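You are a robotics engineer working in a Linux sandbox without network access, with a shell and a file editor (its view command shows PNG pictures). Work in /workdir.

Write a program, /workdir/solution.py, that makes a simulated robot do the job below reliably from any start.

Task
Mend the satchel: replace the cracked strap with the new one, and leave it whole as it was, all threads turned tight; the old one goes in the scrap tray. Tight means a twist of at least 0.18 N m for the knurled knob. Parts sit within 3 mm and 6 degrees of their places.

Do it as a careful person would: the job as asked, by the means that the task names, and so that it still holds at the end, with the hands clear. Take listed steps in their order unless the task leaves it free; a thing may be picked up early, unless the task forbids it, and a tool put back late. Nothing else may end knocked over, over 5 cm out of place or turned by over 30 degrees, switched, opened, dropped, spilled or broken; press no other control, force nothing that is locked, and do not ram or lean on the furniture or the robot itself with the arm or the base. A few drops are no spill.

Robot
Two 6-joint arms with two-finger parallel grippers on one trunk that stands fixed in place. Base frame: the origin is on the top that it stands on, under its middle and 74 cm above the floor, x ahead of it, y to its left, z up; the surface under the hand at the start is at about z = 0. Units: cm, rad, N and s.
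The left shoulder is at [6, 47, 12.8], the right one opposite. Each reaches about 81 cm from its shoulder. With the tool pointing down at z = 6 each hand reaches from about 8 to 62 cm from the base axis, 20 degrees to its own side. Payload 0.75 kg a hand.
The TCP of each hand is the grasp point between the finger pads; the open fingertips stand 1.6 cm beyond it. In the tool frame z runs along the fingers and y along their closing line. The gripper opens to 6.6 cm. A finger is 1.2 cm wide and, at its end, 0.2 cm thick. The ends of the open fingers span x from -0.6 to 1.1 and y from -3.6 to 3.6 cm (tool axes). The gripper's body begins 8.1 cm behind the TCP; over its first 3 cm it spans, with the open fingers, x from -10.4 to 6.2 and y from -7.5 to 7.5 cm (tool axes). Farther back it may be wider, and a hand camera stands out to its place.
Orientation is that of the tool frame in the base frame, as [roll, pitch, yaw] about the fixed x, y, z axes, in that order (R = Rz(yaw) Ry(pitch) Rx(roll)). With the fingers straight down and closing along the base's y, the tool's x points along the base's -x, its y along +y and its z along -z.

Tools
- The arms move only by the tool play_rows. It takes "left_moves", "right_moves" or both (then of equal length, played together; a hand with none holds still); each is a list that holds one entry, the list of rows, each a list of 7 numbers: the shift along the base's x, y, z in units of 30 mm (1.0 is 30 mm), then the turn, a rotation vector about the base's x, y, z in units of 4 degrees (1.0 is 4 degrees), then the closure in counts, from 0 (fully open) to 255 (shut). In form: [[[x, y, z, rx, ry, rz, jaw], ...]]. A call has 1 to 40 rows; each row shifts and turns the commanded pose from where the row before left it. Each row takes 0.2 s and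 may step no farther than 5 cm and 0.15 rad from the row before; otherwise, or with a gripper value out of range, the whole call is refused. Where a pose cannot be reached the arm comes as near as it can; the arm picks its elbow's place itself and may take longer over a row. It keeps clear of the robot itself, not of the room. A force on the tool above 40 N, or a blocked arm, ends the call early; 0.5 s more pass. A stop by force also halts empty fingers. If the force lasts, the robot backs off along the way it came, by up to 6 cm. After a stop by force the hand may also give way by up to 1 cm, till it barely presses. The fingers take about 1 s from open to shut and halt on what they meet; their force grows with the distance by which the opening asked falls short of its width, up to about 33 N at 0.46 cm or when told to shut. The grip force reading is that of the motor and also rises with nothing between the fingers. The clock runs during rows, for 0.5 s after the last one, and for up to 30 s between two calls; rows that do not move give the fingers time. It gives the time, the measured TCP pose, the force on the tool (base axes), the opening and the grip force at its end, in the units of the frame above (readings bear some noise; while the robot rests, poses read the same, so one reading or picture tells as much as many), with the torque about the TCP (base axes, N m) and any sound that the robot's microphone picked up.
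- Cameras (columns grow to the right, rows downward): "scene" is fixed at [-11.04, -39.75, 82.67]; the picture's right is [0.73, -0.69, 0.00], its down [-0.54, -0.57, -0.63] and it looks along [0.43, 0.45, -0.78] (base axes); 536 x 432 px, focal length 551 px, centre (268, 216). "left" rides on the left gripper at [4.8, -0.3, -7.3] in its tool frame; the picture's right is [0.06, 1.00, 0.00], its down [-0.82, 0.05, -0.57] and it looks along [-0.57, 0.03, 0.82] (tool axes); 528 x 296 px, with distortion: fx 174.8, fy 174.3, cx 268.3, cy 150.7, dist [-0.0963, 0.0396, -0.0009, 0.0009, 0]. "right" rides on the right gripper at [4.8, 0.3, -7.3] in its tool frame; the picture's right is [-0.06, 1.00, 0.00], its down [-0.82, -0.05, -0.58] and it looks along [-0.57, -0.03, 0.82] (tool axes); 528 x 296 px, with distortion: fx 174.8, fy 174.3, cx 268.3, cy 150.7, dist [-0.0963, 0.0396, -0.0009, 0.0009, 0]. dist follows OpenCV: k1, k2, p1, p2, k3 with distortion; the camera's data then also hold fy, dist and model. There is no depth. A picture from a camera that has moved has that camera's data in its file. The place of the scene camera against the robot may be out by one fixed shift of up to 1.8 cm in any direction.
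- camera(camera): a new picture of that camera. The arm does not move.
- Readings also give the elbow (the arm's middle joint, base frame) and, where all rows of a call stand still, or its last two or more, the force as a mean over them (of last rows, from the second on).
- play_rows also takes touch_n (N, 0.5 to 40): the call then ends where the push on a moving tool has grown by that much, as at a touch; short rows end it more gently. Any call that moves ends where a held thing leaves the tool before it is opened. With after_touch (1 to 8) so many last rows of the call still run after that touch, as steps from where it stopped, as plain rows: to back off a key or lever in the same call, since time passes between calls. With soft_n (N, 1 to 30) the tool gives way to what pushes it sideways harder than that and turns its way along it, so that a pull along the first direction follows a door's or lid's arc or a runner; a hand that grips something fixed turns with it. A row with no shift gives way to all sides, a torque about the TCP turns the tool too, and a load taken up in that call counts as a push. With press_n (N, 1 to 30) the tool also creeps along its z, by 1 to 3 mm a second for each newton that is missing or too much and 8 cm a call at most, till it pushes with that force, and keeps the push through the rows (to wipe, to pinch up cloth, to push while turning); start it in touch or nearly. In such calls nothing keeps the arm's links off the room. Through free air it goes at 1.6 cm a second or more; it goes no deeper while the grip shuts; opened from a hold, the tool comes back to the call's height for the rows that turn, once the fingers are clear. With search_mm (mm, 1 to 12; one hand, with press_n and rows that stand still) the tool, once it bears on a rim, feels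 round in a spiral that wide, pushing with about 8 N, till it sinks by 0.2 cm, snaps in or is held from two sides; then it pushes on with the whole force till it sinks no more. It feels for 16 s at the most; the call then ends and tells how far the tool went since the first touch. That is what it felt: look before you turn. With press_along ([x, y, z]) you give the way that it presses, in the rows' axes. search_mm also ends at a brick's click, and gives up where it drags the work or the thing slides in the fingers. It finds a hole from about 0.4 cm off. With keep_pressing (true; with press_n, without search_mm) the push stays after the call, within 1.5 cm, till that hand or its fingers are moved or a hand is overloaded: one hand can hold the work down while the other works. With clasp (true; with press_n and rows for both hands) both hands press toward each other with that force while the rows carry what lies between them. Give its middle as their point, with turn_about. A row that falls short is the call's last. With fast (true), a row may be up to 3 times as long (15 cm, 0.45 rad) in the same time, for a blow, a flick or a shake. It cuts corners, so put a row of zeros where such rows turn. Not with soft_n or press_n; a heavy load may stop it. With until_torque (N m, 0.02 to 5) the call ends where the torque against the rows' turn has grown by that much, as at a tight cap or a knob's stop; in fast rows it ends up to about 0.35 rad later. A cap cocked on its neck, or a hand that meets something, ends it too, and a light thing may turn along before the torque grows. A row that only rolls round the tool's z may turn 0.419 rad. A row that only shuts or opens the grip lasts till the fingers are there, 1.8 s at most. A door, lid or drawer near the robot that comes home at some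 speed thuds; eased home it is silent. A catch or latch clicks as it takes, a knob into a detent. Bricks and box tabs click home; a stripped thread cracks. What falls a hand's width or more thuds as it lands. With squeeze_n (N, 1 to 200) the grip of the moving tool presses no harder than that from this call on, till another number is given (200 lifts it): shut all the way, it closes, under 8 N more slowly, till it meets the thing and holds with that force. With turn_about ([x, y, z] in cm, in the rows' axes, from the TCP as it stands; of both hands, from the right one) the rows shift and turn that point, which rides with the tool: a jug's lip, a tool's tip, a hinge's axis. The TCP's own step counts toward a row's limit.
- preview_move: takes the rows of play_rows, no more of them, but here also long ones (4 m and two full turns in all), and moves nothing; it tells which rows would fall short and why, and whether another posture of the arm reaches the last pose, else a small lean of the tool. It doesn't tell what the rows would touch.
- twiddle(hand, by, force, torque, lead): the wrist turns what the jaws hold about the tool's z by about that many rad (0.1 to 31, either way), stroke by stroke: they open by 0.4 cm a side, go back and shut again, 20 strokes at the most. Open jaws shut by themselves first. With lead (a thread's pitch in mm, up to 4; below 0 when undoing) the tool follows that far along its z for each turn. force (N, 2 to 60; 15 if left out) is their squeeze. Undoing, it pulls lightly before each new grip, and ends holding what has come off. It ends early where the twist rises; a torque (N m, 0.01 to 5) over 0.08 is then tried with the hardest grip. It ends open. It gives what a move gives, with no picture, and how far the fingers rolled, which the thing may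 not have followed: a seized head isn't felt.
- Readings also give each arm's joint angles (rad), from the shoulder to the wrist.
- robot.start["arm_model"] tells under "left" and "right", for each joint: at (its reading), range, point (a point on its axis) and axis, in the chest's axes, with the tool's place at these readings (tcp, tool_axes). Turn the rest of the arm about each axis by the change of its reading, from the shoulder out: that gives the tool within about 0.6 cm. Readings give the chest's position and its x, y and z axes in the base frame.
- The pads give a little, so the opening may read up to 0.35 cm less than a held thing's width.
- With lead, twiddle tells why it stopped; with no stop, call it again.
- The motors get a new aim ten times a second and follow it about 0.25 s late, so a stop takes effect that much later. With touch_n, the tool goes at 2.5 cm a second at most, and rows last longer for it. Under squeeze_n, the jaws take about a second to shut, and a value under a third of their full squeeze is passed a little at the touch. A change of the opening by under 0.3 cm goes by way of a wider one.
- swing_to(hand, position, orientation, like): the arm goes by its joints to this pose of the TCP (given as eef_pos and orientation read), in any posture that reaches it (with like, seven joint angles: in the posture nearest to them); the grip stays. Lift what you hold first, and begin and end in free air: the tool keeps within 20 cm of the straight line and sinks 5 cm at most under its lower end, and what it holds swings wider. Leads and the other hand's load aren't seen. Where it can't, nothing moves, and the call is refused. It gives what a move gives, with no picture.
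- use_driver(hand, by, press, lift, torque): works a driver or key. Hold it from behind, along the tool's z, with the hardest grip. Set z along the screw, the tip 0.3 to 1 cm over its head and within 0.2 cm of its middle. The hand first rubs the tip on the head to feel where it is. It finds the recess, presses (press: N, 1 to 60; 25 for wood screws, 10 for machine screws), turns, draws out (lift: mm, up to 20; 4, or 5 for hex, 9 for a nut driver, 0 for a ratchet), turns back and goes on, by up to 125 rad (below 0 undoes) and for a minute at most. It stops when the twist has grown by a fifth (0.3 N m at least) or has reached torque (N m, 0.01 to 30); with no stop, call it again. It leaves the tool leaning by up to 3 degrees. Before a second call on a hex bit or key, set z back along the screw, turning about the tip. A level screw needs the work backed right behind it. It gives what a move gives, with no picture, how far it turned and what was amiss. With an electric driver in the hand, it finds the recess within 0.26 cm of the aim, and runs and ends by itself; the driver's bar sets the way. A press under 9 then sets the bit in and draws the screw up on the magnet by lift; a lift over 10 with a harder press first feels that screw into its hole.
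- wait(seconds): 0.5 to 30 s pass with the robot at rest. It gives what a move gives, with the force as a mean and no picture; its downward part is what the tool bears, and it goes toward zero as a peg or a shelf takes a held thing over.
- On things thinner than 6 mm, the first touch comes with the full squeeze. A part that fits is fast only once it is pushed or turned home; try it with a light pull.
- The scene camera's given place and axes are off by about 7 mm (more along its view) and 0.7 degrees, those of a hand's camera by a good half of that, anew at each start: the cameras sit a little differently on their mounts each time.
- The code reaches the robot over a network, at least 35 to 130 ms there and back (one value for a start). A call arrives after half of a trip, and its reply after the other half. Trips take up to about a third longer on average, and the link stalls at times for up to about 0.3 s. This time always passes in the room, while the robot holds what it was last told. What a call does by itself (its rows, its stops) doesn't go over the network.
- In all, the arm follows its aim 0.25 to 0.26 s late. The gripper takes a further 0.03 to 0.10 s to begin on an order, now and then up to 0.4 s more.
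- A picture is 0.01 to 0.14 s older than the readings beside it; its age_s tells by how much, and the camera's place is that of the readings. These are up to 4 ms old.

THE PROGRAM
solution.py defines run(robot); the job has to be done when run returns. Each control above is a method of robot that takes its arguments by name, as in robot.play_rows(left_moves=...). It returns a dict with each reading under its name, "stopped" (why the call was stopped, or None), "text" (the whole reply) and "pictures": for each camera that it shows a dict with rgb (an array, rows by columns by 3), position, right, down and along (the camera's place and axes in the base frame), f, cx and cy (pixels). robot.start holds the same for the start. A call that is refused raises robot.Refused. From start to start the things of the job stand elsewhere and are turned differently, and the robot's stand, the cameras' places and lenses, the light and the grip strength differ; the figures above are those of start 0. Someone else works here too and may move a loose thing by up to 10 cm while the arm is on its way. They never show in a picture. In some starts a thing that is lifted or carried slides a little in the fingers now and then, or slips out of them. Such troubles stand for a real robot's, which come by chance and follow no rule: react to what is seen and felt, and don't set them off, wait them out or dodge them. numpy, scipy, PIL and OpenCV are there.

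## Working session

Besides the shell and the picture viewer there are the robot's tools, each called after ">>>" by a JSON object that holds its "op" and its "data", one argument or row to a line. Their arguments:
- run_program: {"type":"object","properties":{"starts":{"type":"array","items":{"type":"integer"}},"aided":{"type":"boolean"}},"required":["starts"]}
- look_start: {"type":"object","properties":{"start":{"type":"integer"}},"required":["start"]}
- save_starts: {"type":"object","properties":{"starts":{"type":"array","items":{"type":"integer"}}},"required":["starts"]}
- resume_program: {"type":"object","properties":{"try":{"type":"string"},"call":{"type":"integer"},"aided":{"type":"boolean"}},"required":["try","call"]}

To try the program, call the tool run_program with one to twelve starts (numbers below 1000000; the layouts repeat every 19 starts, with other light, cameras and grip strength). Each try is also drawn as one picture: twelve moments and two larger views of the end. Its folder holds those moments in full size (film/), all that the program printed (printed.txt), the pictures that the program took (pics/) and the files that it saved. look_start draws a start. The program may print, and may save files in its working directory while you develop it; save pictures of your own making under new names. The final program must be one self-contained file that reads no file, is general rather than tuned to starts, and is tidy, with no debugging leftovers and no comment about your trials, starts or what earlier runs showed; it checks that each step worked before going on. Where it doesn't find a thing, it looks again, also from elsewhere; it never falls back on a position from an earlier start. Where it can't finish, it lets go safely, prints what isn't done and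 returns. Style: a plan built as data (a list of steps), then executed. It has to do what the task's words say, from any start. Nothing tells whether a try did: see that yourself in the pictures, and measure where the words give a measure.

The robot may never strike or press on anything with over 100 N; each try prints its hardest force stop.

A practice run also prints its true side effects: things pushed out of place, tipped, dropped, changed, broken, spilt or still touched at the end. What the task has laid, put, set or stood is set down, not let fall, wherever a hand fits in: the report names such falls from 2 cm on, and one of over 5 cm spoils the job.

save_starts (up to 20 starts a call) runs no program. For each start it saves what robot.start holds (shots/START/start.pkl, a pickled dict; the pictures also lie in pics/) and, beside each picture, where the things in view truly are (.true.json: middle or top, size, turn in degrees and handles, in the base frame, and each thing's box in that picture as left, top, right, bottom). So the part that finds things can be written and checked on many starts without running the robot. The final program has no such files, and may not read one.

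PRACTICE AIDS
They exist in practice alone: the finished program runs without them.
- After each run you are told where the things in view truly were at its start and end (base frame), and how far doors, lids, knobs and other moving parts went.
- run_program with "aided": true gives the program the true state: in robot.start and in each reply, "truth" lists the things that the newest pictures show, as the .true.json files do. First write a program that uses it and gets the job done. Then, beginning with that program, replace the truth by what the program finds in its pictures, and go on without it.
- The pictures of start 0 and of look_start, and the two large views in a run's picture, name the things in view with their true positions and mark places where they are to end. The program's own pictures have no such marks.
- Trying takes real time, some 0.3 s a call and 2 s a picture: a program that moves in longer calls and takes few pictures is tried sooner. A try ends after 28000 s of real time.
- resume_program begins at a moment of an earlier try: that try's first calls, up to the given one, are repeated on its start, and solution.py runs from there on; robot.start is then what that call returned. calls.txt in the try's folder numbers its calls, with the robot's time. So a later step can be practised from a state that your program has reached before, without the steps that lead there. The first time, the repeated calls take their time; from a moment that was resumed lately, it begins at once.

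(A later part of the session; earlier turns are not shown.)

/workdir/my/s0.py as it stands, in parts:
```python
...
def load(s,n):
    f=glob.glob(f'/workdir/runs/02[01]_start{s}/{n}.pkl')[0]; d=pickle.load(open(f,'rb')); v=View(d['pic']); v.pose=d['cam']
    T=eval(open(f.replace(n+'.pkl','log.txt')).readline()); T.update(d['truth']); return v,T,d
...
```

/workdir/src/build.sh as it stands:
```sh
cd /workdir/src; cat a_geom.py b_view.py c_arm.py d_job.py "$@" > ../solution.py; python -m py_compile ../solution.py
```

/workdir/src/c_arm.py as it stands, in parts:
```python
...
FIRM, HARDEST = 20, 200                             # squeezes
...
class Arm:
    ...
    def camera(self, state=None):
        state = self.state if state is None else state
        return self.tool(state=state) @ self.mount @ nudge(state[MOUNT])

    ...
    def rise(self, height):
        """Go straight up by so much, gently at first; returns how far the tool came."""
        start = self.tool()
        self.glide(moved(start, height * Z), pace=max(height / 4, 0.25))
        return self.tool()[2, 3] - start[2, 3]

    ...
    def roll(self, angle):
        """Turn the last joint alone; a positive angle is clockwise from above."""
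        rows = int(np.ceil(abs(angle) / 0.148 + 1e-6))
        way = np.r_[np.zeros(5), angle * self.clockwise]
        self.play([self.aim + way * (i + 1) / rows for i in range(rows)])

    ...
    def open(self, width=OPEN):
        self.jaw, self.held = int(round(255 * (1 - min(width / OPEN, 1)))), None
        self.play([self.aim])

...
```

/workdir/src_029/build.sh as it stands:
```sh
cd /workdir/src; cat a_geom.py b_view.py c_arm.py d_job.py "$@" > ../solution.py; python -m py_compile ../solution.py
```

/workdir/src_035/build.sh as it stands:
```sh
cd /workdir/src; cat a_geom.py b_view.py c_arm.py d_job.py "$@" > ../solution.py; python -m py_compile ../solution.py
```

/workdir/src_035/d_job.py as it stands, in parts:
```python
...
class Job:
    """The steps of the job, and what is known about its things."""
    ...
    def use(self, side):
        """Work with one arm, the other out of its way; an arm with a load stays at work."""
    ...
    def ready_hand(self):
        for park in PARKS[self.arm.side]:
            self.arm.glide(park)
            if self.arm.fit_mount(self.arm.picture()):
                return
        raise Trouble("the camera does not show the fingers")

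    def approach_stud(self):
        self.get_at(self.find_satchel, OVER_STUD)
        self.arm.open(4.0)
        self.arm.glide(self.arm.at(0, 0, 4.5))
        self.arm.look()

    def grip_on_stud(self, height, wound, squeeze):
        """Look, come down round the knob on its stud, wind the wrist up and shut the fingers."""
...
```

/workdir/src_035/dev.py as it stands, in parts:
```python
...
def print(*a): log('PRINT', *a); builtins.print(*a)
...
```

View /workdir/runs/040_start204/film.png

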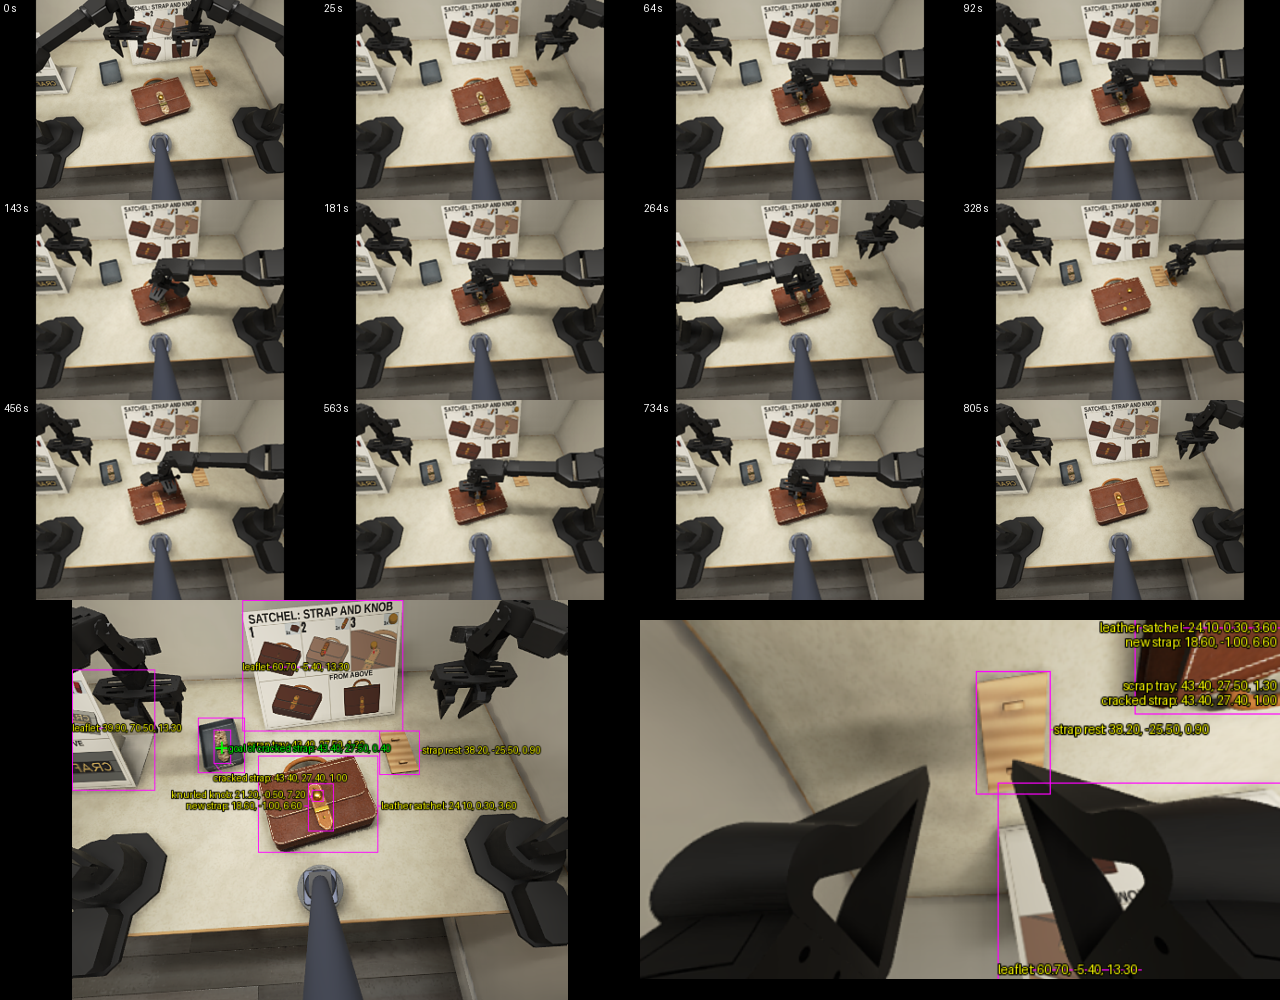

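View /workdir/runs/040_start207/film.png

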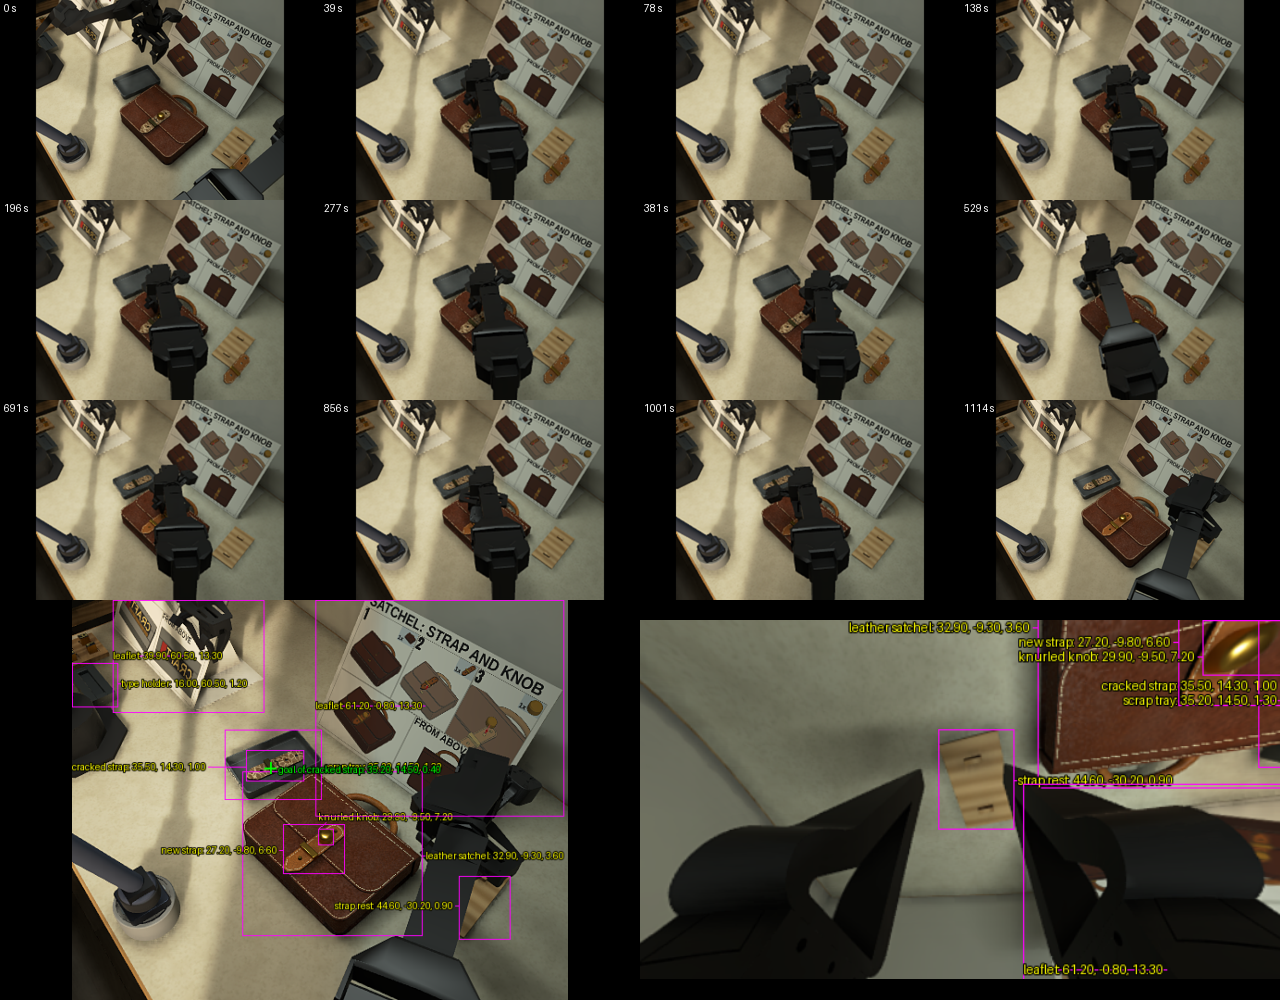

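```bash
cd /workdir/runs; ls 040_start204 040_start204/pics | head -120; head -c 1500 040_start204/calls.txt
```

```text
040_start204:
calls.txt
film
film.png
pics
printed.txt
solution.py

040_start204/pics:
000_left.json
000_left.png
000_right.json
000_right.png
000_scene.json
000_scene.png
003_right.json
003_right.png
008_left.json
008_left.png
011_left.json
011_left.png
014_left.json
014_left.png
020_right.json
020_right.png
023_right.json
023_right.png
025_right.json
025_right.png
026_right.json
026_right.png
029_right.json
029_right.png
033_right.json
033_right.png
047_right.json
047_right.png
062_right.json
062_right.png
078_right.json
078_right.png
091_right.json
091_right.png
104_right.json
104_right.png
115_right.json
115_right.png
128_right.json
128_right.png
143_right.json
143_right.png
147_left.json
147_left.png
150_left.json
150_left.png
151_left.json
151_left.png
154_left.json
154_left.png
175_left.json
175_left.png
190_left.json
190_left.png
194_right.json
194_right.png
196_right.json
196_right.png
198_right.json
198_right.png
201_right.json
201_right.png
226_right.json
226_right.png
228_right.json
228_right.png
230_right.json
230_right.png
233_right.json
233_right.png
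235_right.json
235_right.png
242_right.json
242_right.png
244_right.json
244_right.png
247_right.json
247_right.png
267_right.json
267_right.png
269_right.json
269_right.png
272_right.json
272_right.png
292_right.json
292_right.png
294_right.json
294_right.png
296_right.json
296_right.png
298_right.json
298_right.png
302_right.json
302_right.png
318_right.json
318_right.png
333_right.json
333_right.png
370_right.json
370_right.png
407_right.json
407_right.png
443_right.json
443_right.png
480_right.json
480_right.png
516_right.json
516_right.png
552_right.json
552_right.png
595_right.json
1 0.8 s swing_to
2 3.8 s play_rows
3 3.9 s camera
4 5.4 s play_rows
5 6.2 s swing_to
6 9.6 s play_rows
7 9.6 s camera
8 12.2 s play_rows
9 12.2 s camera
10 17.5 s play_rows
11 17.6 s camera
12 19.1 s play_rows
13 25.5 s play_rows
14 26.3 s swing_to
15 30.3 s play_rows
16 30.4 s camera
17 32.3 s play_rows
18 32.4 s camera
19 34.1 s play_rows
20 34.1 s camera
21 34.5 s camera
22 35.8 s play_rows
23 36.9 s play_rows
24 37.0 s camera
25 37.9 s play_rows
26 39.2 s play_rows
27 39.3 s camera
28 41.4 s play_rows
29 43.4 s play_rows
30 44.1 s play_rows
31 47.5 s play_rows
32 48.5 s play_rows
33 57.1 s play_rows
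34 58.1 s play_rows
35 64.1 s play_rows
36 65.2 s play_rows
37 65.3 s camera
38 67.4 s play_rows
39 69.3 s play_rows
40 71.3 s play_rows
41 72.1 s play_rows
42 75.5 s play_rows
43 76.9 s play_rows
44 85.5 s play_rows
45 86.5 s play_rows
46 92.5 s play_rows
47 93.6 s play_rows
48 93.7 s camera
49 95.8 s play_rows
50 97.7 s play_rows
51 99.7 s play_rows
52 101.7 s play_rows
53 102.5 s play_rows
54 105.9 s play_rows
55 107.3 s play_rows
56 116.0 s play_rows
57 116.9 s play_rows
58 122.9 s play_rows
59 124.1 s play_rows
60 124.2 s camera
61 126.2 s play_rows
62 128.2 s play_rows
63 129.0 s play_rows
64 132.5 s play_rows
65 134.1 s play_rows
66 142.7 s play_rows
67 143.6 s play_rows
68 149.6 s play_rows
69 150.8 s play_rows
70 150.9 s camera
71 152.9 s play_rows
72 154.9 s play_rows
73 156.9 s play_rows
74 157.7 s play_rows
75 161.1 s play_rows
76 162.5 s play_rows
77 171.1 s play_
```

```bash
cd /workdir; md5sum solution.py runs/040_start204/solution.py; cat my/mont.py; sed -n 175,290p runs/040_start204/calls.txt | tr '\n' ';'; echo; cat runs/040_start204/printed.txt
```

```text
59e5e9294bade3b35e2f6727c33864ae  solution.py
59e5e9294bade3b35e2f6727c33864ae  runs/040_start204/solution.py
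import sys, cv2, numpy as np
# usage: mont.py out cols scale [rot] files...
out=sys.argv[1]; cols=int(sys.argv[2]); sc=float(sys.argv[3]); fs=sys.argv[4:]
rot=False
if fs[0]=='rot': rot=True; fs=fs[1:]
ims=[]
for f in fs:
    im=cv2.imread(f)
    if rot: im=im[::-1,::-1].copy()
    im=cv2.resize(im,None,fx=sc,fy=sc,interpolation=cv2.INTER_CUBIC if sc>=1 else cv2.INTER_AREA)
    cv2.putText(im,'/'.join(f.split('/')[-3:]).replace('runs/','').replace('.png',''),(4,14),0,0.45,(0,255,0),1)
    ims.append(im)
H=max(i.shape[0] for i in ims); W=max(i.shape[1] for i in ims)
ims=[cv2.copyMakeBorder(i,0,H-i.shape[0],0,W-i.shape[1],0) for i in ims]
while len(ims)%cols: ims.append(ims[0]*0)
cv2.imwrite(out,np.vstack([np.hstack(ims[i:i+cols]) for i in range(0,len(ims),cols)]))
175 335.2 s play_rows;176 336.2 s play_rows;177 337.2 s play_rows;178 338.2 s play_rows;179 339.2 s play_rows;180 340.0 s play_rows;181 341.1 s play_rows;182 343.1 s play_rows;183 344.9 s play_rows;184 348.5 s play_rows;185 350.5 s play_rows;186 352.7 s play_rows;187 354.7 s play_rows;188 356.3 s play_rows;189 357.1 s swing_to;190 358.9 s play_rows;191 358.9 s camera;192 360.8 s play_rows;193 360.9 s camera;194 365.2 s play_rows;195 365.3 s camera;196 367.9 s play_rows;197 368.0 s camera;198 369.5 s play_rows;199 369.6 s camera;200 371.2 s play_rows;201 372.7 s play_rows;202 374.7 s play_rows;203 375.9 s play_rows;204 376.7 s swing_to;205 377.9 s play_rows;206 377.9 s camera;207 379.4 s play_rows;208 379.5 s camera;209 381.3 s play_rows;210 382.5 s play_rows;211 382.6 s camera;212 384.6 s play_rows;213 386.6 s play_rows;214 388.6 s play_rows;215 389.6 s play_rows;216 390.6 s play_rows;217 391.6 s play_rows;218 392.6 s play_rows;219 393.5 s play_rows;220 394.5 s play_rows;221 395.5 s play_rows;222 396.5 s play_rows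;223 397.5 s play_rows;224 398.5 s play_rows;225 399.2 s play_rows;226 400.4 s play_rows;227 402.4 s play_rows;228 404.2 s play_rows;229 407.2 s play_rows;230 407.3 s camera;231 408.9 s play_rows;232 409.0 s camera;233 410.2 s play_rows;234 410.3 s camera;235 412.4 s play_rows;236 414.4 s play_rows;237 416.3 s play_rows;238 418.3 s play_rows;239 420.3 s play_rows;240 422.3 s play_rows;241 424.3 s play_rows;242 425.3 s play_rows;243 426.2 s play_rows;244 427.2 s play_rows;245 428.2 s play_rows;246 429.2 s play_rows;247 430.2 s play_rows;248 431.2 s play_rows;249 432.0 s play_rows;250 432.9 s play_rows;251 434.9 s play_rows;252 436.1 s play_rows;253 436.2 s camera;254 437.7 s play_rows;255 437.7 s camera;256 439.5 s play_rows;257 439.5 s camera;258 441.4 s play_rows;259 441.5 s camera;260 442.6 s play_rows;261 443.8 s play_rows;262 445.0 s play_rows;263 445.1 s camera;264 447.1 s play_rows;265 448.1 s play_rows;266 449.1 s play_rows;267 450.0 s play_rows;268 451.0 s play_rows;269 451.8 s play_rows;270 454.6 s play_rows;271 456.0 s play_rows;272 456.9 s play_rows;273 459.7 s play_rows;274 461.1 s play_rows;275 463.1 s play_rows;276 465.1 s play_rows;277 466.5 s play_rows;278 466.6 s camera;279 468.6 s play_rows;280 470.6 s play_rows;281 471.6 s play_rows;282 472.6 s play_rows;283 473.5 s play_rows;284 474.5 s play_rows;285 475.3 s play_rows;286 478.7 s play_rows;287 479.9 s play_rows;288 480.7 s play_rows;289 481.6 s play_rows;290 484.8 s play_rows;
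Could not bring the new strap to the satchel: stopped in row 15 (right hand): the held thing left the tool; the commanded pose is now the measured one.
Could not bring the new strap to the satchel: the load has slipped out of the fingers.
Could not pick up the new strap: stopped in row 3 (right hand): the force on the tool passed its limit at 40 N (the readings are from after the stop); the commanded pose is now the measured one.
The satchel is mended.
```

```bash
cd /workdir; python - <<'E'
from PIL import Image, ImageDraw
import json
names="194 196 198 201 226 228 230 233 235 242 244 247 267 269 272".split()
W,H=528,296
im=Image.new('RGB',(3*W,5*H))
for i,n in enumerate(names):
    p=Image.open(f'runs/040_start204/pics/{n}_right.png').convert('RGB')
    j=json.load(open(f'runs/040_start204/pics/{n}_right.json'))
    ImageDraw.Draw(p).text((4,4),f"{n} {j.get('position')}",fill=(0,255,0))
    im.paste(p,((i%3)*W,(i//3)*H))
im.save('my/r040_204.png')
E
```

```text
(no output)
```

View /workdir/my/r040_204.png

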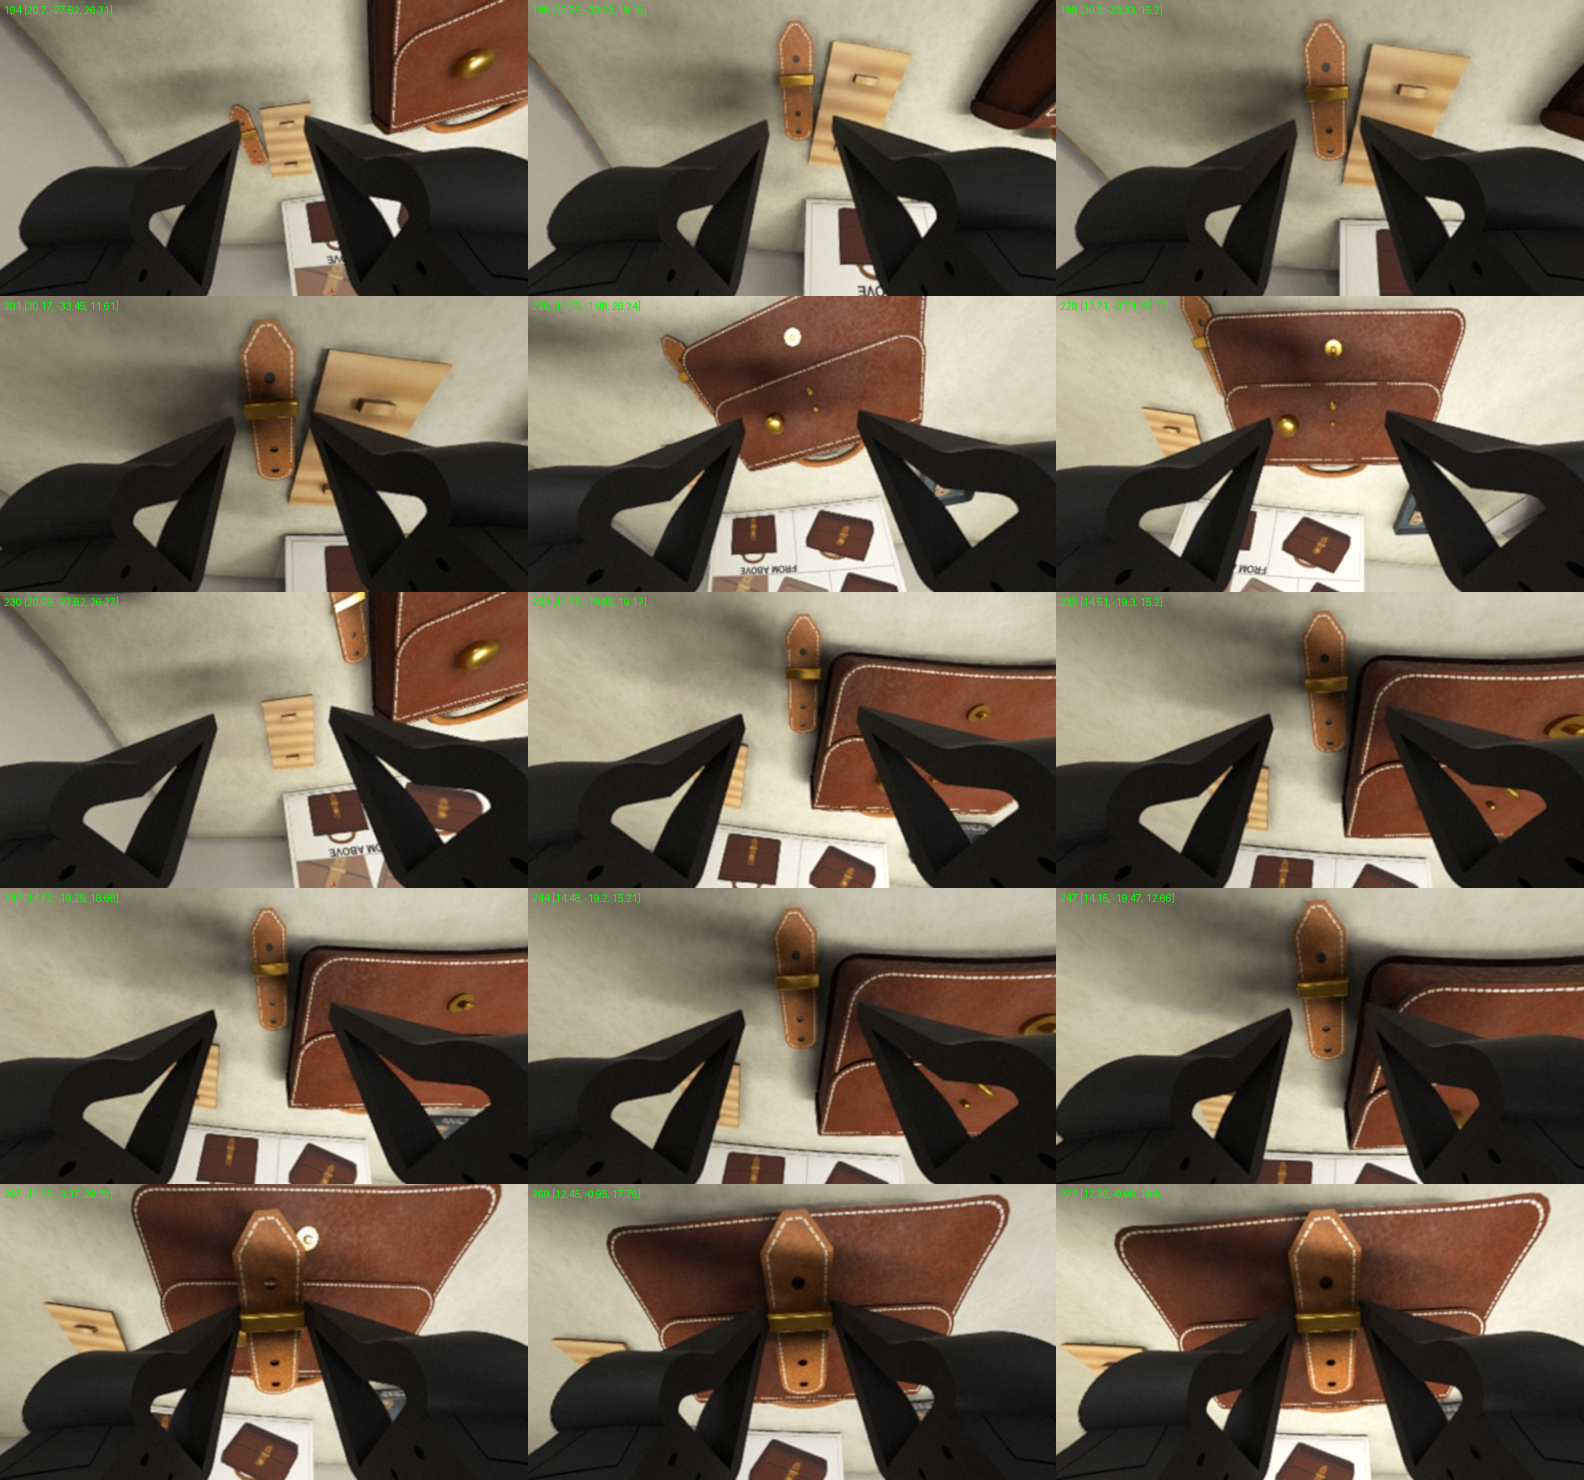

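```bash
cd /workdir; cp solution.py solution_040.py; rm -rf src_040; cp -r src src_040; ls src; cat src/dev.py; tail -n 60 runs/040_start207/calls.txt | tr '\n' ';'; ls runs/040_start207/pics | grep png | tr '\n' ' '
```

```text
a_geom.py
b_view.py
build.sh
c_arm.py
d_job.py
dev.py
old
x12.py
x13.py
x14.py
x15.py


# ======== development logging
import pickle, builtins, functools, traceback, time
np.set_printoptions(suppress=True, precision=2, linewidth=200)
class G: n = 0; reply = {}; t = 0; depth = 0; truth = {}; marks = []; job = None
def log(*a):
    with open("log.txt", "a") as f: builtins.print('%6.1f' % G.t + ' ' * (1 + G.depth), *a, file=f)
def print(*a): log('PRINT', *a); builtins.print(*a)
def e6(v): return np.r_[v[:3], v[3:] / DEG]
def p6(t): return e6(gap(t, np.eye(4)))
def rel(a): return e6(gap(inv(a.place()) @ a.tool(), DOWN))
def state(a): return f'{a.side[0]} in {a.kind.name[:5] if a.kind else None} {rel(a)} F {a.force} tw {a.twist:.2f} w {a.width}'
def wrapm(cls, name, after):
    f = getattr(cls, name)
    @functools.wraps(f)
    def g(self, *a, **k):
        r = f(self, *a, **k); after(self, r, *a, **k); return r
    setattr(cls, name, g)
def _take(self, r, reply):
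    G.reply = reply; G.t = reply['time_s']; G.n += 1
    if reply.get('stopped'): log('STOPPED', reply['stopped'], 'w', self.width, 'F', self.force, reply['text'][-200:] if 'sound' in reply['text'] else '')
    for k, v in reply.items():
        if ('sound' in k or 'heard' in k or 'mic' in k) and v: log('SOUND', k, v)
wrapm(Arm, 'take', _take)
_fit_model = fit_model
def fit_model(*a, **k):
    r = _fit_model(*a, **k); G.marks.append(len(r[2])); return r
def marks(): m = G.marks; G.marks = []; return m
G.pic = 0
def _picture(self):
    r = self.robot.camera(camera=self.side)
    view = View(r['pictures'][self.side]); self.forget(SLACK, 0, SLACK_SD); view.pose = self.camera()
    T = {t['name']: t for t in r.get('truth', []) if 'centre' in t}
    G.pic += 1; name = 'p%02d' % G.pic
    pickle.dump(dict(pic=r['pictures'][self.side], cam=self.camera(), tool=self.tool(), place=self.place(), kind=self.kind and self.kind.name, truth=T, width=self.width, side=self.side, held=self.held), open(name + '.pkl', 'wb'))
    cv2.imwrite(name + '.png', r['pictures'][self.side]['rgb'][..., ::-1])
    news = []
    for n, t in T.items():
        now = (t['centre'], t['yaw'], t['tilt'])
        if G.truth.get(n) != now and any(k in n for k in ('knob', 'strap', 'satchel', 'tray')): news.append(f'{n.split()[0][:4] if "rest" not in n else "rest"} {now}')
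        G.truth[n] = now
    log('PIC', name, *news)
    return view
Arm.picture = _picture
wrapm(Arm, 'fit', lambda a, r, *x, **k: log('fit', r, marks(), 'place', p6(a.place()), state(a)))
wrapm(Arm, 'fit_mount', lambda a, r, *x: log('mount', r, marks(), e6(a.state[MOUNT])))
wrapm(View, 'locate', lambda v, r, kind, guess, *x, **k: log('locate', kind.name, marks(), None if r is None else p6(inv(guess) @ r)))
wrapm(View, 'search', lambda v, r, kind, z, area: log('search', kind.name, z, [(round(float(s), 2), *[round(float(x), 1) for x in p6(p)[[0, 1, 5]]]) for s, p in sorted(r, key=lambda h: -h[0])[:3]]))
_settle = Arm.settle
def settle(self, target, *a, **k):
    tr = []; play = self.play
    def traced(*x, **y): play(*x, **y); tr.append(str(np.round(gap(self.tool(), target)[:3] * 100).astype(int)).replace('  ', ' '))
    self.play = traced
    try: _settle(self, target, *a, **k)
    finally: del self.play
    log('settle', len(tr), *tr, e6(gap(self.tool(), target))[3:])
Arm.settle = settle
_sink = Arm.sink
def sink(self, *a, **k):
    G.trace = []; z = self.tool()[2, 3]; play = self.play
    def traced(*x, **y): play(*x, **y); G.trace.append('%.2f/%.0f' % (z - self.tool()[2, 3], self.force[2]))
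    self.play = traced
    try: r = _sink(self, *a, **k)
    finally: del self.play
    log('sink', r, *G.trace, state(self)); return r
Arm.sink = sink
wrapm(Arm, 'rise', lambda a, r, h: log('rise', round(h, 2), round(r, 2), state(a)))
wrapm(Arm, 'grip', lambda a, r, *s: log('grip', s, state(a), G.reply[a.side + '_grip_force']))
wrapm(Arm, 'roll_to', lambda a, r, s: a.jaw == 255 and log('roll_to', s, state(a)))
_feel = Job.feel_twist
def feel_twist(self, snug):
    a = self.arm; roll = a.roll; tr = []
    def traced(x): roll(x); tr.append(('' if x > 0.1 else '.') + str(int(round(a.twist * 100))))
    a.roll = traced
    try: r = _feel(self, snug)
    finally: del a.roll
    log('feel', round(r, 2), 'idle', round(np.median(self.idle_twists), 3), ' '.join(tr), state(a)); return r
Job.feel_twist = feel_twist
wrapm(Job, '__init__', lambda j, r, robot: setattr(G, 'job', j))
def _step(step):
    def action(job):
        log('=====', step.what, 'call', G.n + G.pic)
        try: return step.action(job)
        except Trouble as e: log('TROUBLE', e); raise
        except Exception: log(traceback.format_exc()); raise
    return step._replace(action=action)
PLAN = [_step(s) for s in PLAN]
701 1044.4 s play_rows;702 1045.4 s play_rows;703 1046.4 s play_rows;704 1047.3 s play_rows;705 1048.3 s play_rows;706 1049.3 s play_rows;707 1050.2 s play_rows;708 1051.2 s play_rows;709 1052.2 s play_rows;710 1053.1 s play_rows;711 1054.1 s play_rows;712 1055.1 s play_rows;713 1056.2 s play_rows;714 1057.2 s play_rows;715 1058.2 s play_rows;716 1059.1 s play_rows;717 1060.1 s play_rows;718 1061.1 s play_rows;719 1062.0 s play_rows;720 1064.6 s play_rows;721 1065.8 s play_rows;722 1065.9 s camera;723 1067.9 s play_rows;724 1068.7 s play_rows;725 1074.5 s play_rows;726 1075.6 s play_rows;727 1076.6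 s play_rows;728 1077.6 s play_rows;729 1078.5 s play_rows;730 1079.5 s play_rows;731 1080.5 s play_rows;732 1081.4 s play_rows;733 1082.4 s play_rows;734 1083.4 s play_rows;735 1084.3 s play_rows;736 1085.3 s play_rows;737 1086.3 s play_rows;738 1087.2 s play_rows;739 1088.2 s play_rows;740 1089.3 s play_rows;741 1090.2 s play_rows;742 1091.2 s play_rows;743 1092.3 s play_rows;744 1093.2 s play_rows;745 1094.2 s play_rows;746 1095.3 s play_rows;747 1096.2 s play_rows;748 1097.2 s play_rows;749 1098.2 s play_rows;750 1099.0 s play_rows;751 1099.7 s play_rows;752 1100.5 s play_rows;753 1101.3 s play_rows;754 1102.0 s play_rows;755 1103.0 s play_rows;756 1105.0 s play_rows;757 1108.6 s play_rows;758 1108.7 s camera;759 1110.0 s play_rows;760 1113.7 s play_rows;000_left.png 000_right.png 000_scene.png 003_right.png 009_left.png 011_left.png 014_left.png 020_right.png 023_right.png 025_right.png 026_right.png 029_right.png 033_right.png 048_right.png 066_right.png 083_right.png 098_right.png 114_right.png 129_right.png 149_right.png 151_right.png 153_right.png 158_right.png 179_right.png 181_right.png 183_right.png 187_right.png 207_right.png 209_right.png 211_right.png 215_right.png 233_right.png 247_right.png 251_left.png 254_left.png 255_left.png 259_right.png 261_right.png 264_right.png 282_right.png 300_left.png 302_left.png 305_left.png 326_left.png 340_left.png 344_right.png 346_right.png 349_right.png 351_right.png 353_right.png 355_right.png 358_right.png 373_right.png 375_right.png 377_right.png 401_right.png 403_right.png 405_right.png 407_right.png 411_right.png 434_right.png 436_right.png 438_right.png 442_right.png 462_right.png 464_right.png 466_right.png 471_right.png 490_right.png 492_right.png 494_right.png 498_right.png 516_right.png 518_right.png 520_right.png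 524_right.png 540_right.png 555_right.png 592_right.png 630_right.png 667_right.png 703_right.png 743_right.png 779_right.png 815_right.png 
```

```bash
cd /workdir; for f in src/x1*.py; do echo "## $f"; cat $f | head -40; done; ls src/old; grep -l -i "break" src/old/* my/* 2>/dev/null
```

```text
## src/x12.py
def run(robot):
    job=Job(robot); a=job.right; a.anchor(); a.glide(spot(33,-28,22))
    def go(rows): a.take(robot.play_rows(right_moves=[[list(map(float,r))+[0] for r in rows]]))
    def probe():
        ps=[]
        for d in (1,-1,1,-1):
            s=np.array([0.3,0.3,0.6,0.6,0.6,0.6])*d
            go([s,0*s,-s/2,-s/2,0*s,0*s]); ps.append(gap(a.forward(a.q),spot(33,-28,22)))
        return np.mean(ps,0)
    last=probe()
    for name,row in [('x .004cm',[0.004/3,0,0,0,0,0]),('x -.006cm',[-0.006/3,0,0,0,0,0]),('y .014cm',[0,0.014/3,0,0,0,0]),('y -.01cm',[0,-0.01/3,0,0,0,0]),
                     ('rx .0004',[0,0,0,0.0004/(4*DEG),0,0]),('rx -.0006',[0,0,0,-0.0006/(4*DEG),0,0]),('rz .00014',[0,0,0,0,0,0.00014/(4*DEG)]),('rz -.00016',[0,0,0,0,0,-0.00016/(4*DEG)]),('ry .00004',[0,0,0,0,0.00004/(4*DEG),0])]:
        for k in range(5): go([row]*40)
        now=probe(); d=(now-last)/200; last=now
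        log(name,'per row: cm*1e3',d[:3]*1e3,'rad*1e5',d[3:]*1e5)
## src/x13.py

def probe(job):
    job.approach_stud()
    arm = job.arm
    def trace(name, step, n):
        tr = []
        for i in range(n):
            arm.roll(step); tr.append(int(round(100 * arm.twist)))
        log('PROBE', name, *tr, state(arm))
    job.grip_on_stud(2.15, 1.0, HARDEST)
    trace('break', -0.02, 16)
    arm.open(4.0)
    for h in (2.45, 2.3, 2.15, 2.05, 2.3, 2.15):
        job.grip_on_stud(h, -1.0, HARDEST)
        trace(h, 0.04, 14)
        arm.open(4.0)
    job.grip_on_stud(2.15, 1.0, HARDEST)
    trace('break', -0.02, 16)
    arm.open(4.0)
    arm.look()
    arm.rise(3)
PLAN.insert(len(PLAN) - 1, Step('probe', probe))
## src/x14.py

_stretch = Arm.stretch
Arm.stretch = lambda a, p: _stretch(a, p) + (10 if a.side == 'right' and p[1] > -4 else 0)
## src/x15.py

_done = []
def _drop(job):
    if _done: return
    _done.append(1)
    arm = job.arm
    arm.glide(job.held_over(2.6, 1.5, 6))
    arm.open()
    arm.look()
    raise Trouble('staged drop')
_i = [s.what for s in PLAN].index("lay the cracked strap in the scrap tray")
_act = PLAN[_i].action
PLAN[_i] = PLAN[_i]._replace(action=lambda job: (_drop(job), _act(job)))
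del PLAN[_i + 1:-1]
a_geom.py
b_view.py
c_arm.py
dev.py
x1.py
x10.py
x11.py
x2.py
x3.py
x4.py
x5.py
x6.py
x7.py
x8.py
x9.py
src/old/c_arm.py
src/old/x10.py
src/old/x2.py
src/old/x3.py
src/old/x4.py
src/old/x6.py
src/old/x7.py
src/old/x8.py
src/old/x9.py
```

```bash
cd /workdir; grep -n -i "resum\|start.pkl\|robot.start" src/old/*.py my/*.py | head -20; sed -n 1,12p src/old/x10.py
```

```text
src/old/c_arm.py:19:        start = robot.start
src/old/dev.py:29:    """Make a resumed start look like a real one."""
src/old/dev.py:30:    log('start keys',list(robot.start))
src/old/dev.py:31:    if 'arm_model' not in robot.start or len(robot.start.get('pictures',{}))<3:
src/old/dev.py:32:        old=pickle.load(open(f'/workdir/shots/{START}/start.pkl','rb'))
src/old/dev.py:37:        robot.start=r
src/old/x10.py:3:    r=robot.start
src/old/x11.py:5:    T=truth(robot.start); log(T); k=T['leather satchel']
src/old/x5.py:3:    rng=np.random.default_rng(int(abs(robot.start['right_eef_pos'][0])*100))
src/old/x5.py:25:    pickle.dump((out,robot.start['arm_model'],robot.start['chest position']),open('id.pkl','wb'))
src/old/x6.py:38:    t=[t for t in robot.start['truth'] if t['name']=='scrap tray' and 'centre' in t][0]
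src/old/x6.py:53:    t=truth(robot.start)['new strap']; log(t)
src/old/x7.py:4:    a=Arm(robot,'right'); T=truth(robot.start); k=T['leather satchel']
src/old/x8.py:8:    a=Arm(robot,'right'); T=truth(robot.start); k=T['leather satchel']
src/old/x9.py:4:    a=Arm(robot,'right'); T=truth(robot.start); k=T['leather satchel']
my/base.py:12:        s.r=robot; s.last=robot.start; s.jaw={'left':0,'right':0}; s.n=0; s.log=[]
my/base.py:13:        s.truth={}; s.upd(robot.start)
my/e1.py:3:    print(robot.start.keys()); print(robot.start['truth'])
my/e5.py:20:    pickle.dump((rec,robot.start),open('rec.pkl','wb'))
my/g1.py:4:    r=R(); r.start=pickle.load(open(f'/workdir/shots/{s}/start.pkl','rb'))
START=14
def run(robot):
    r=robot.start
    log(r['text'])
    for k in range(90):
        r=robot.play_rows(right_moves=[[[0,0,0,0,0,-0.04/(4*DEG),255]]])
        log(k,r['right_joint angles'][6],r['right_wrist_torque'],r['right_contact_force'],r['right_grip_width'],r['stopped'],[ (t['yaw'],t['centre']) for t in r.get('truth',[]) if t['name'] in('knurled knob','leather satchel') and 'centre' in t])
        if r['right_wrist_torque'][2]>0.15:
            p=robot.camera(camera='right'); tlog(p,'knob','satchel','new')
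        if r['right_wrist_torque'][2]>0.6 or abs(r['right_joint angles'][6])>3.0: break
    log(r['text'])
```

>>> {"op": "save_starts", "data": {
  "starts": [207]
}}

```text
shots/207: start.pkl, pics/000_scene.true.json, pics/000_right.true.json, pics/000_left.true.json
```

```bash
cd /workdir/src; sed -n 26,40p old/dev.py; cat > x16.py <<'E'

def run(robot):
    old = pickle.load(open('/workdir/shots/207/start.pkl', 'rb'))
    now = dict(robot.start)
    now['arm_model'] = now.get('arm_model', old['arm_model'])
    now['pictures'] = {s: robot.camera(camera=s)['pictures'][s] for s in ('left', 'right')}
    robot.start = now
    job = Job(robot)
    job.use('right')
    job.arm.open()
    job.ready_hand()
    job.approach_stud()
    arm = job.arm
    def trace(name, step, n):
        tr = []
        for i in range(n):
            arm.roll(step); tr.append(int(round(100 * arm.twist)))
        builtins.print('PROBE', name, *tr)
    def yaw():
        r = robot.camera(camera='right')
        builtins.print([(t['name'], t['yaw'], t['centre']) for t in r.get('truth', []) if 'centre' in t and ('knob' in t['name'] or 'satchel' in t['name'])])
    yaw()
    job.grip_on_stud(2.3, 1.0, HARDEST)
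    trace('undo', -0.02, 40)
    arm.open(4.0)
    yaw()
    arm.rise(3)
E
sh build.sh dev.py x16.py
```

```text
def lift(a,h):
    q=a.angles_for(moved(a.tool(),Z*h)); a.follow([a.q+(q-a.q)*k for k in (0.3,0.7,1,1)])
def revive(robot):
    """Make a resumed start look like a real one."""
    log('start keys',list(robot.start))
    if 'arm_model' not in robot.start or len(robot.start.get('pictures',{}))<3:
        old=pickle.load(open(f'/workdir/shots/{START}/start.pkl','rb'))
        r=dict(robot.wait(seconds=0.5)); r['pictures']={}; T={}
        for c in ('left','right','scene'):
            p=robot.camera(camera=c); r['pictures'].update(p['pictures']); T.update(truth(p))
        r['truth']=list(T.values()); r['arm_model']=old['arm_model']
        robot.start=r
```

>>> {"op": "resume_program", "data": {
  "try": "040_start207",
  "call": 760,
  "aided": true
}}

```text
start 207: the program ran to its end; ended at 1169 s after 67 calls; force stops 0; side effects: none; picture: runs/042_start207/film.png
truly, at the start (base frame, cm): leather satchel middle [32.9, -8.2, 3.6], turned -86.0 degrees; new strap middle [39.2, -36.5, 1.1], turned -82.0 degrees; knurled knob middle [29.9, -8.4, 7.2], turned -86.0 degrees; cracked strap middle [27.3, -8.6, 6.6], turned -86.0 degrees; scrap tray top [35.2, 14.5, 0.4], turned -96.0 degrees; scrap tray middle [35.2, 14.5, 1.3], turned -96.0 degrees; strap rest middle [44.6, -30.2, 0.9], turned -80.0 degrees; leaflet middle [61.2, -0.8, 13.3], turned -84.0 degrees
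truly, at the end (base frame, cm): leather satchel middle [32.8, -9.3, 3.6], turned -85.0 degrees; new strap middle [27.2, -9.8, 6.6], turned -85.0 degrees; knurled knob middle [29.9, -9.5, 7.2], turned 8.0 degrees; cracked strap middle [35.5, 14.3, 1.0], turned -96.0 degrees; scrap tray top [35.2, 14.5, 0.4], turned -96.0 degrees; scrap tray middle [35.2, 14.5, 1.3], turned -96.0 degrees; strap rest middle [44.6, -30.2, 0.9], turned -79.0 degrees; leaflet middle [61.2, -0.8, 13.3], turned -84.0 degrees; leaflet middle [39.9, 60.5, 13.3], turned -90.0 degrees; type holder middle [16.0, 60.5, 1.2], turned -90.0 degrees
[('leather satchel', -85.0, [32.9, -9.3, 3.6]), ('knurled knob', -37.0, [29.9, -9.5, 7.2])]
PROBE undo -25 -30 -30 -27 -26 -25 -20 -20 -20 -18 -20 -19 -15 -14 -13 -17 -16 -15 -14 -12 -12 -9 -12 -6 -4 -5 -8 -8 -7 -7 -10 -8 -6 -9 -9 -7 -5 -7 -12 -8
[('leather satchel', -85.0, [32.8, -9.3, 3.6]), ('knurled knob', 8.0, [29.9, -9.5, 7.2])]
```

```bash
cd /workdir/src && sh build.sh && cd .. && md5sum solution.py solution_040.py runs/040_start204/solution.py && grep -n -E "pickle|open\(\"|open\('|truth|log\(\"|imwrite" solution.py
```

```text
59e5e9294bade3b35e2f6727c33864ae  solution.py
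59e5e9294bade3b35e2f6727c33864ae  solution_040.py
59e5e9294bade3b35e2f6727c33864ae  runs/040_start204/solution.py
```

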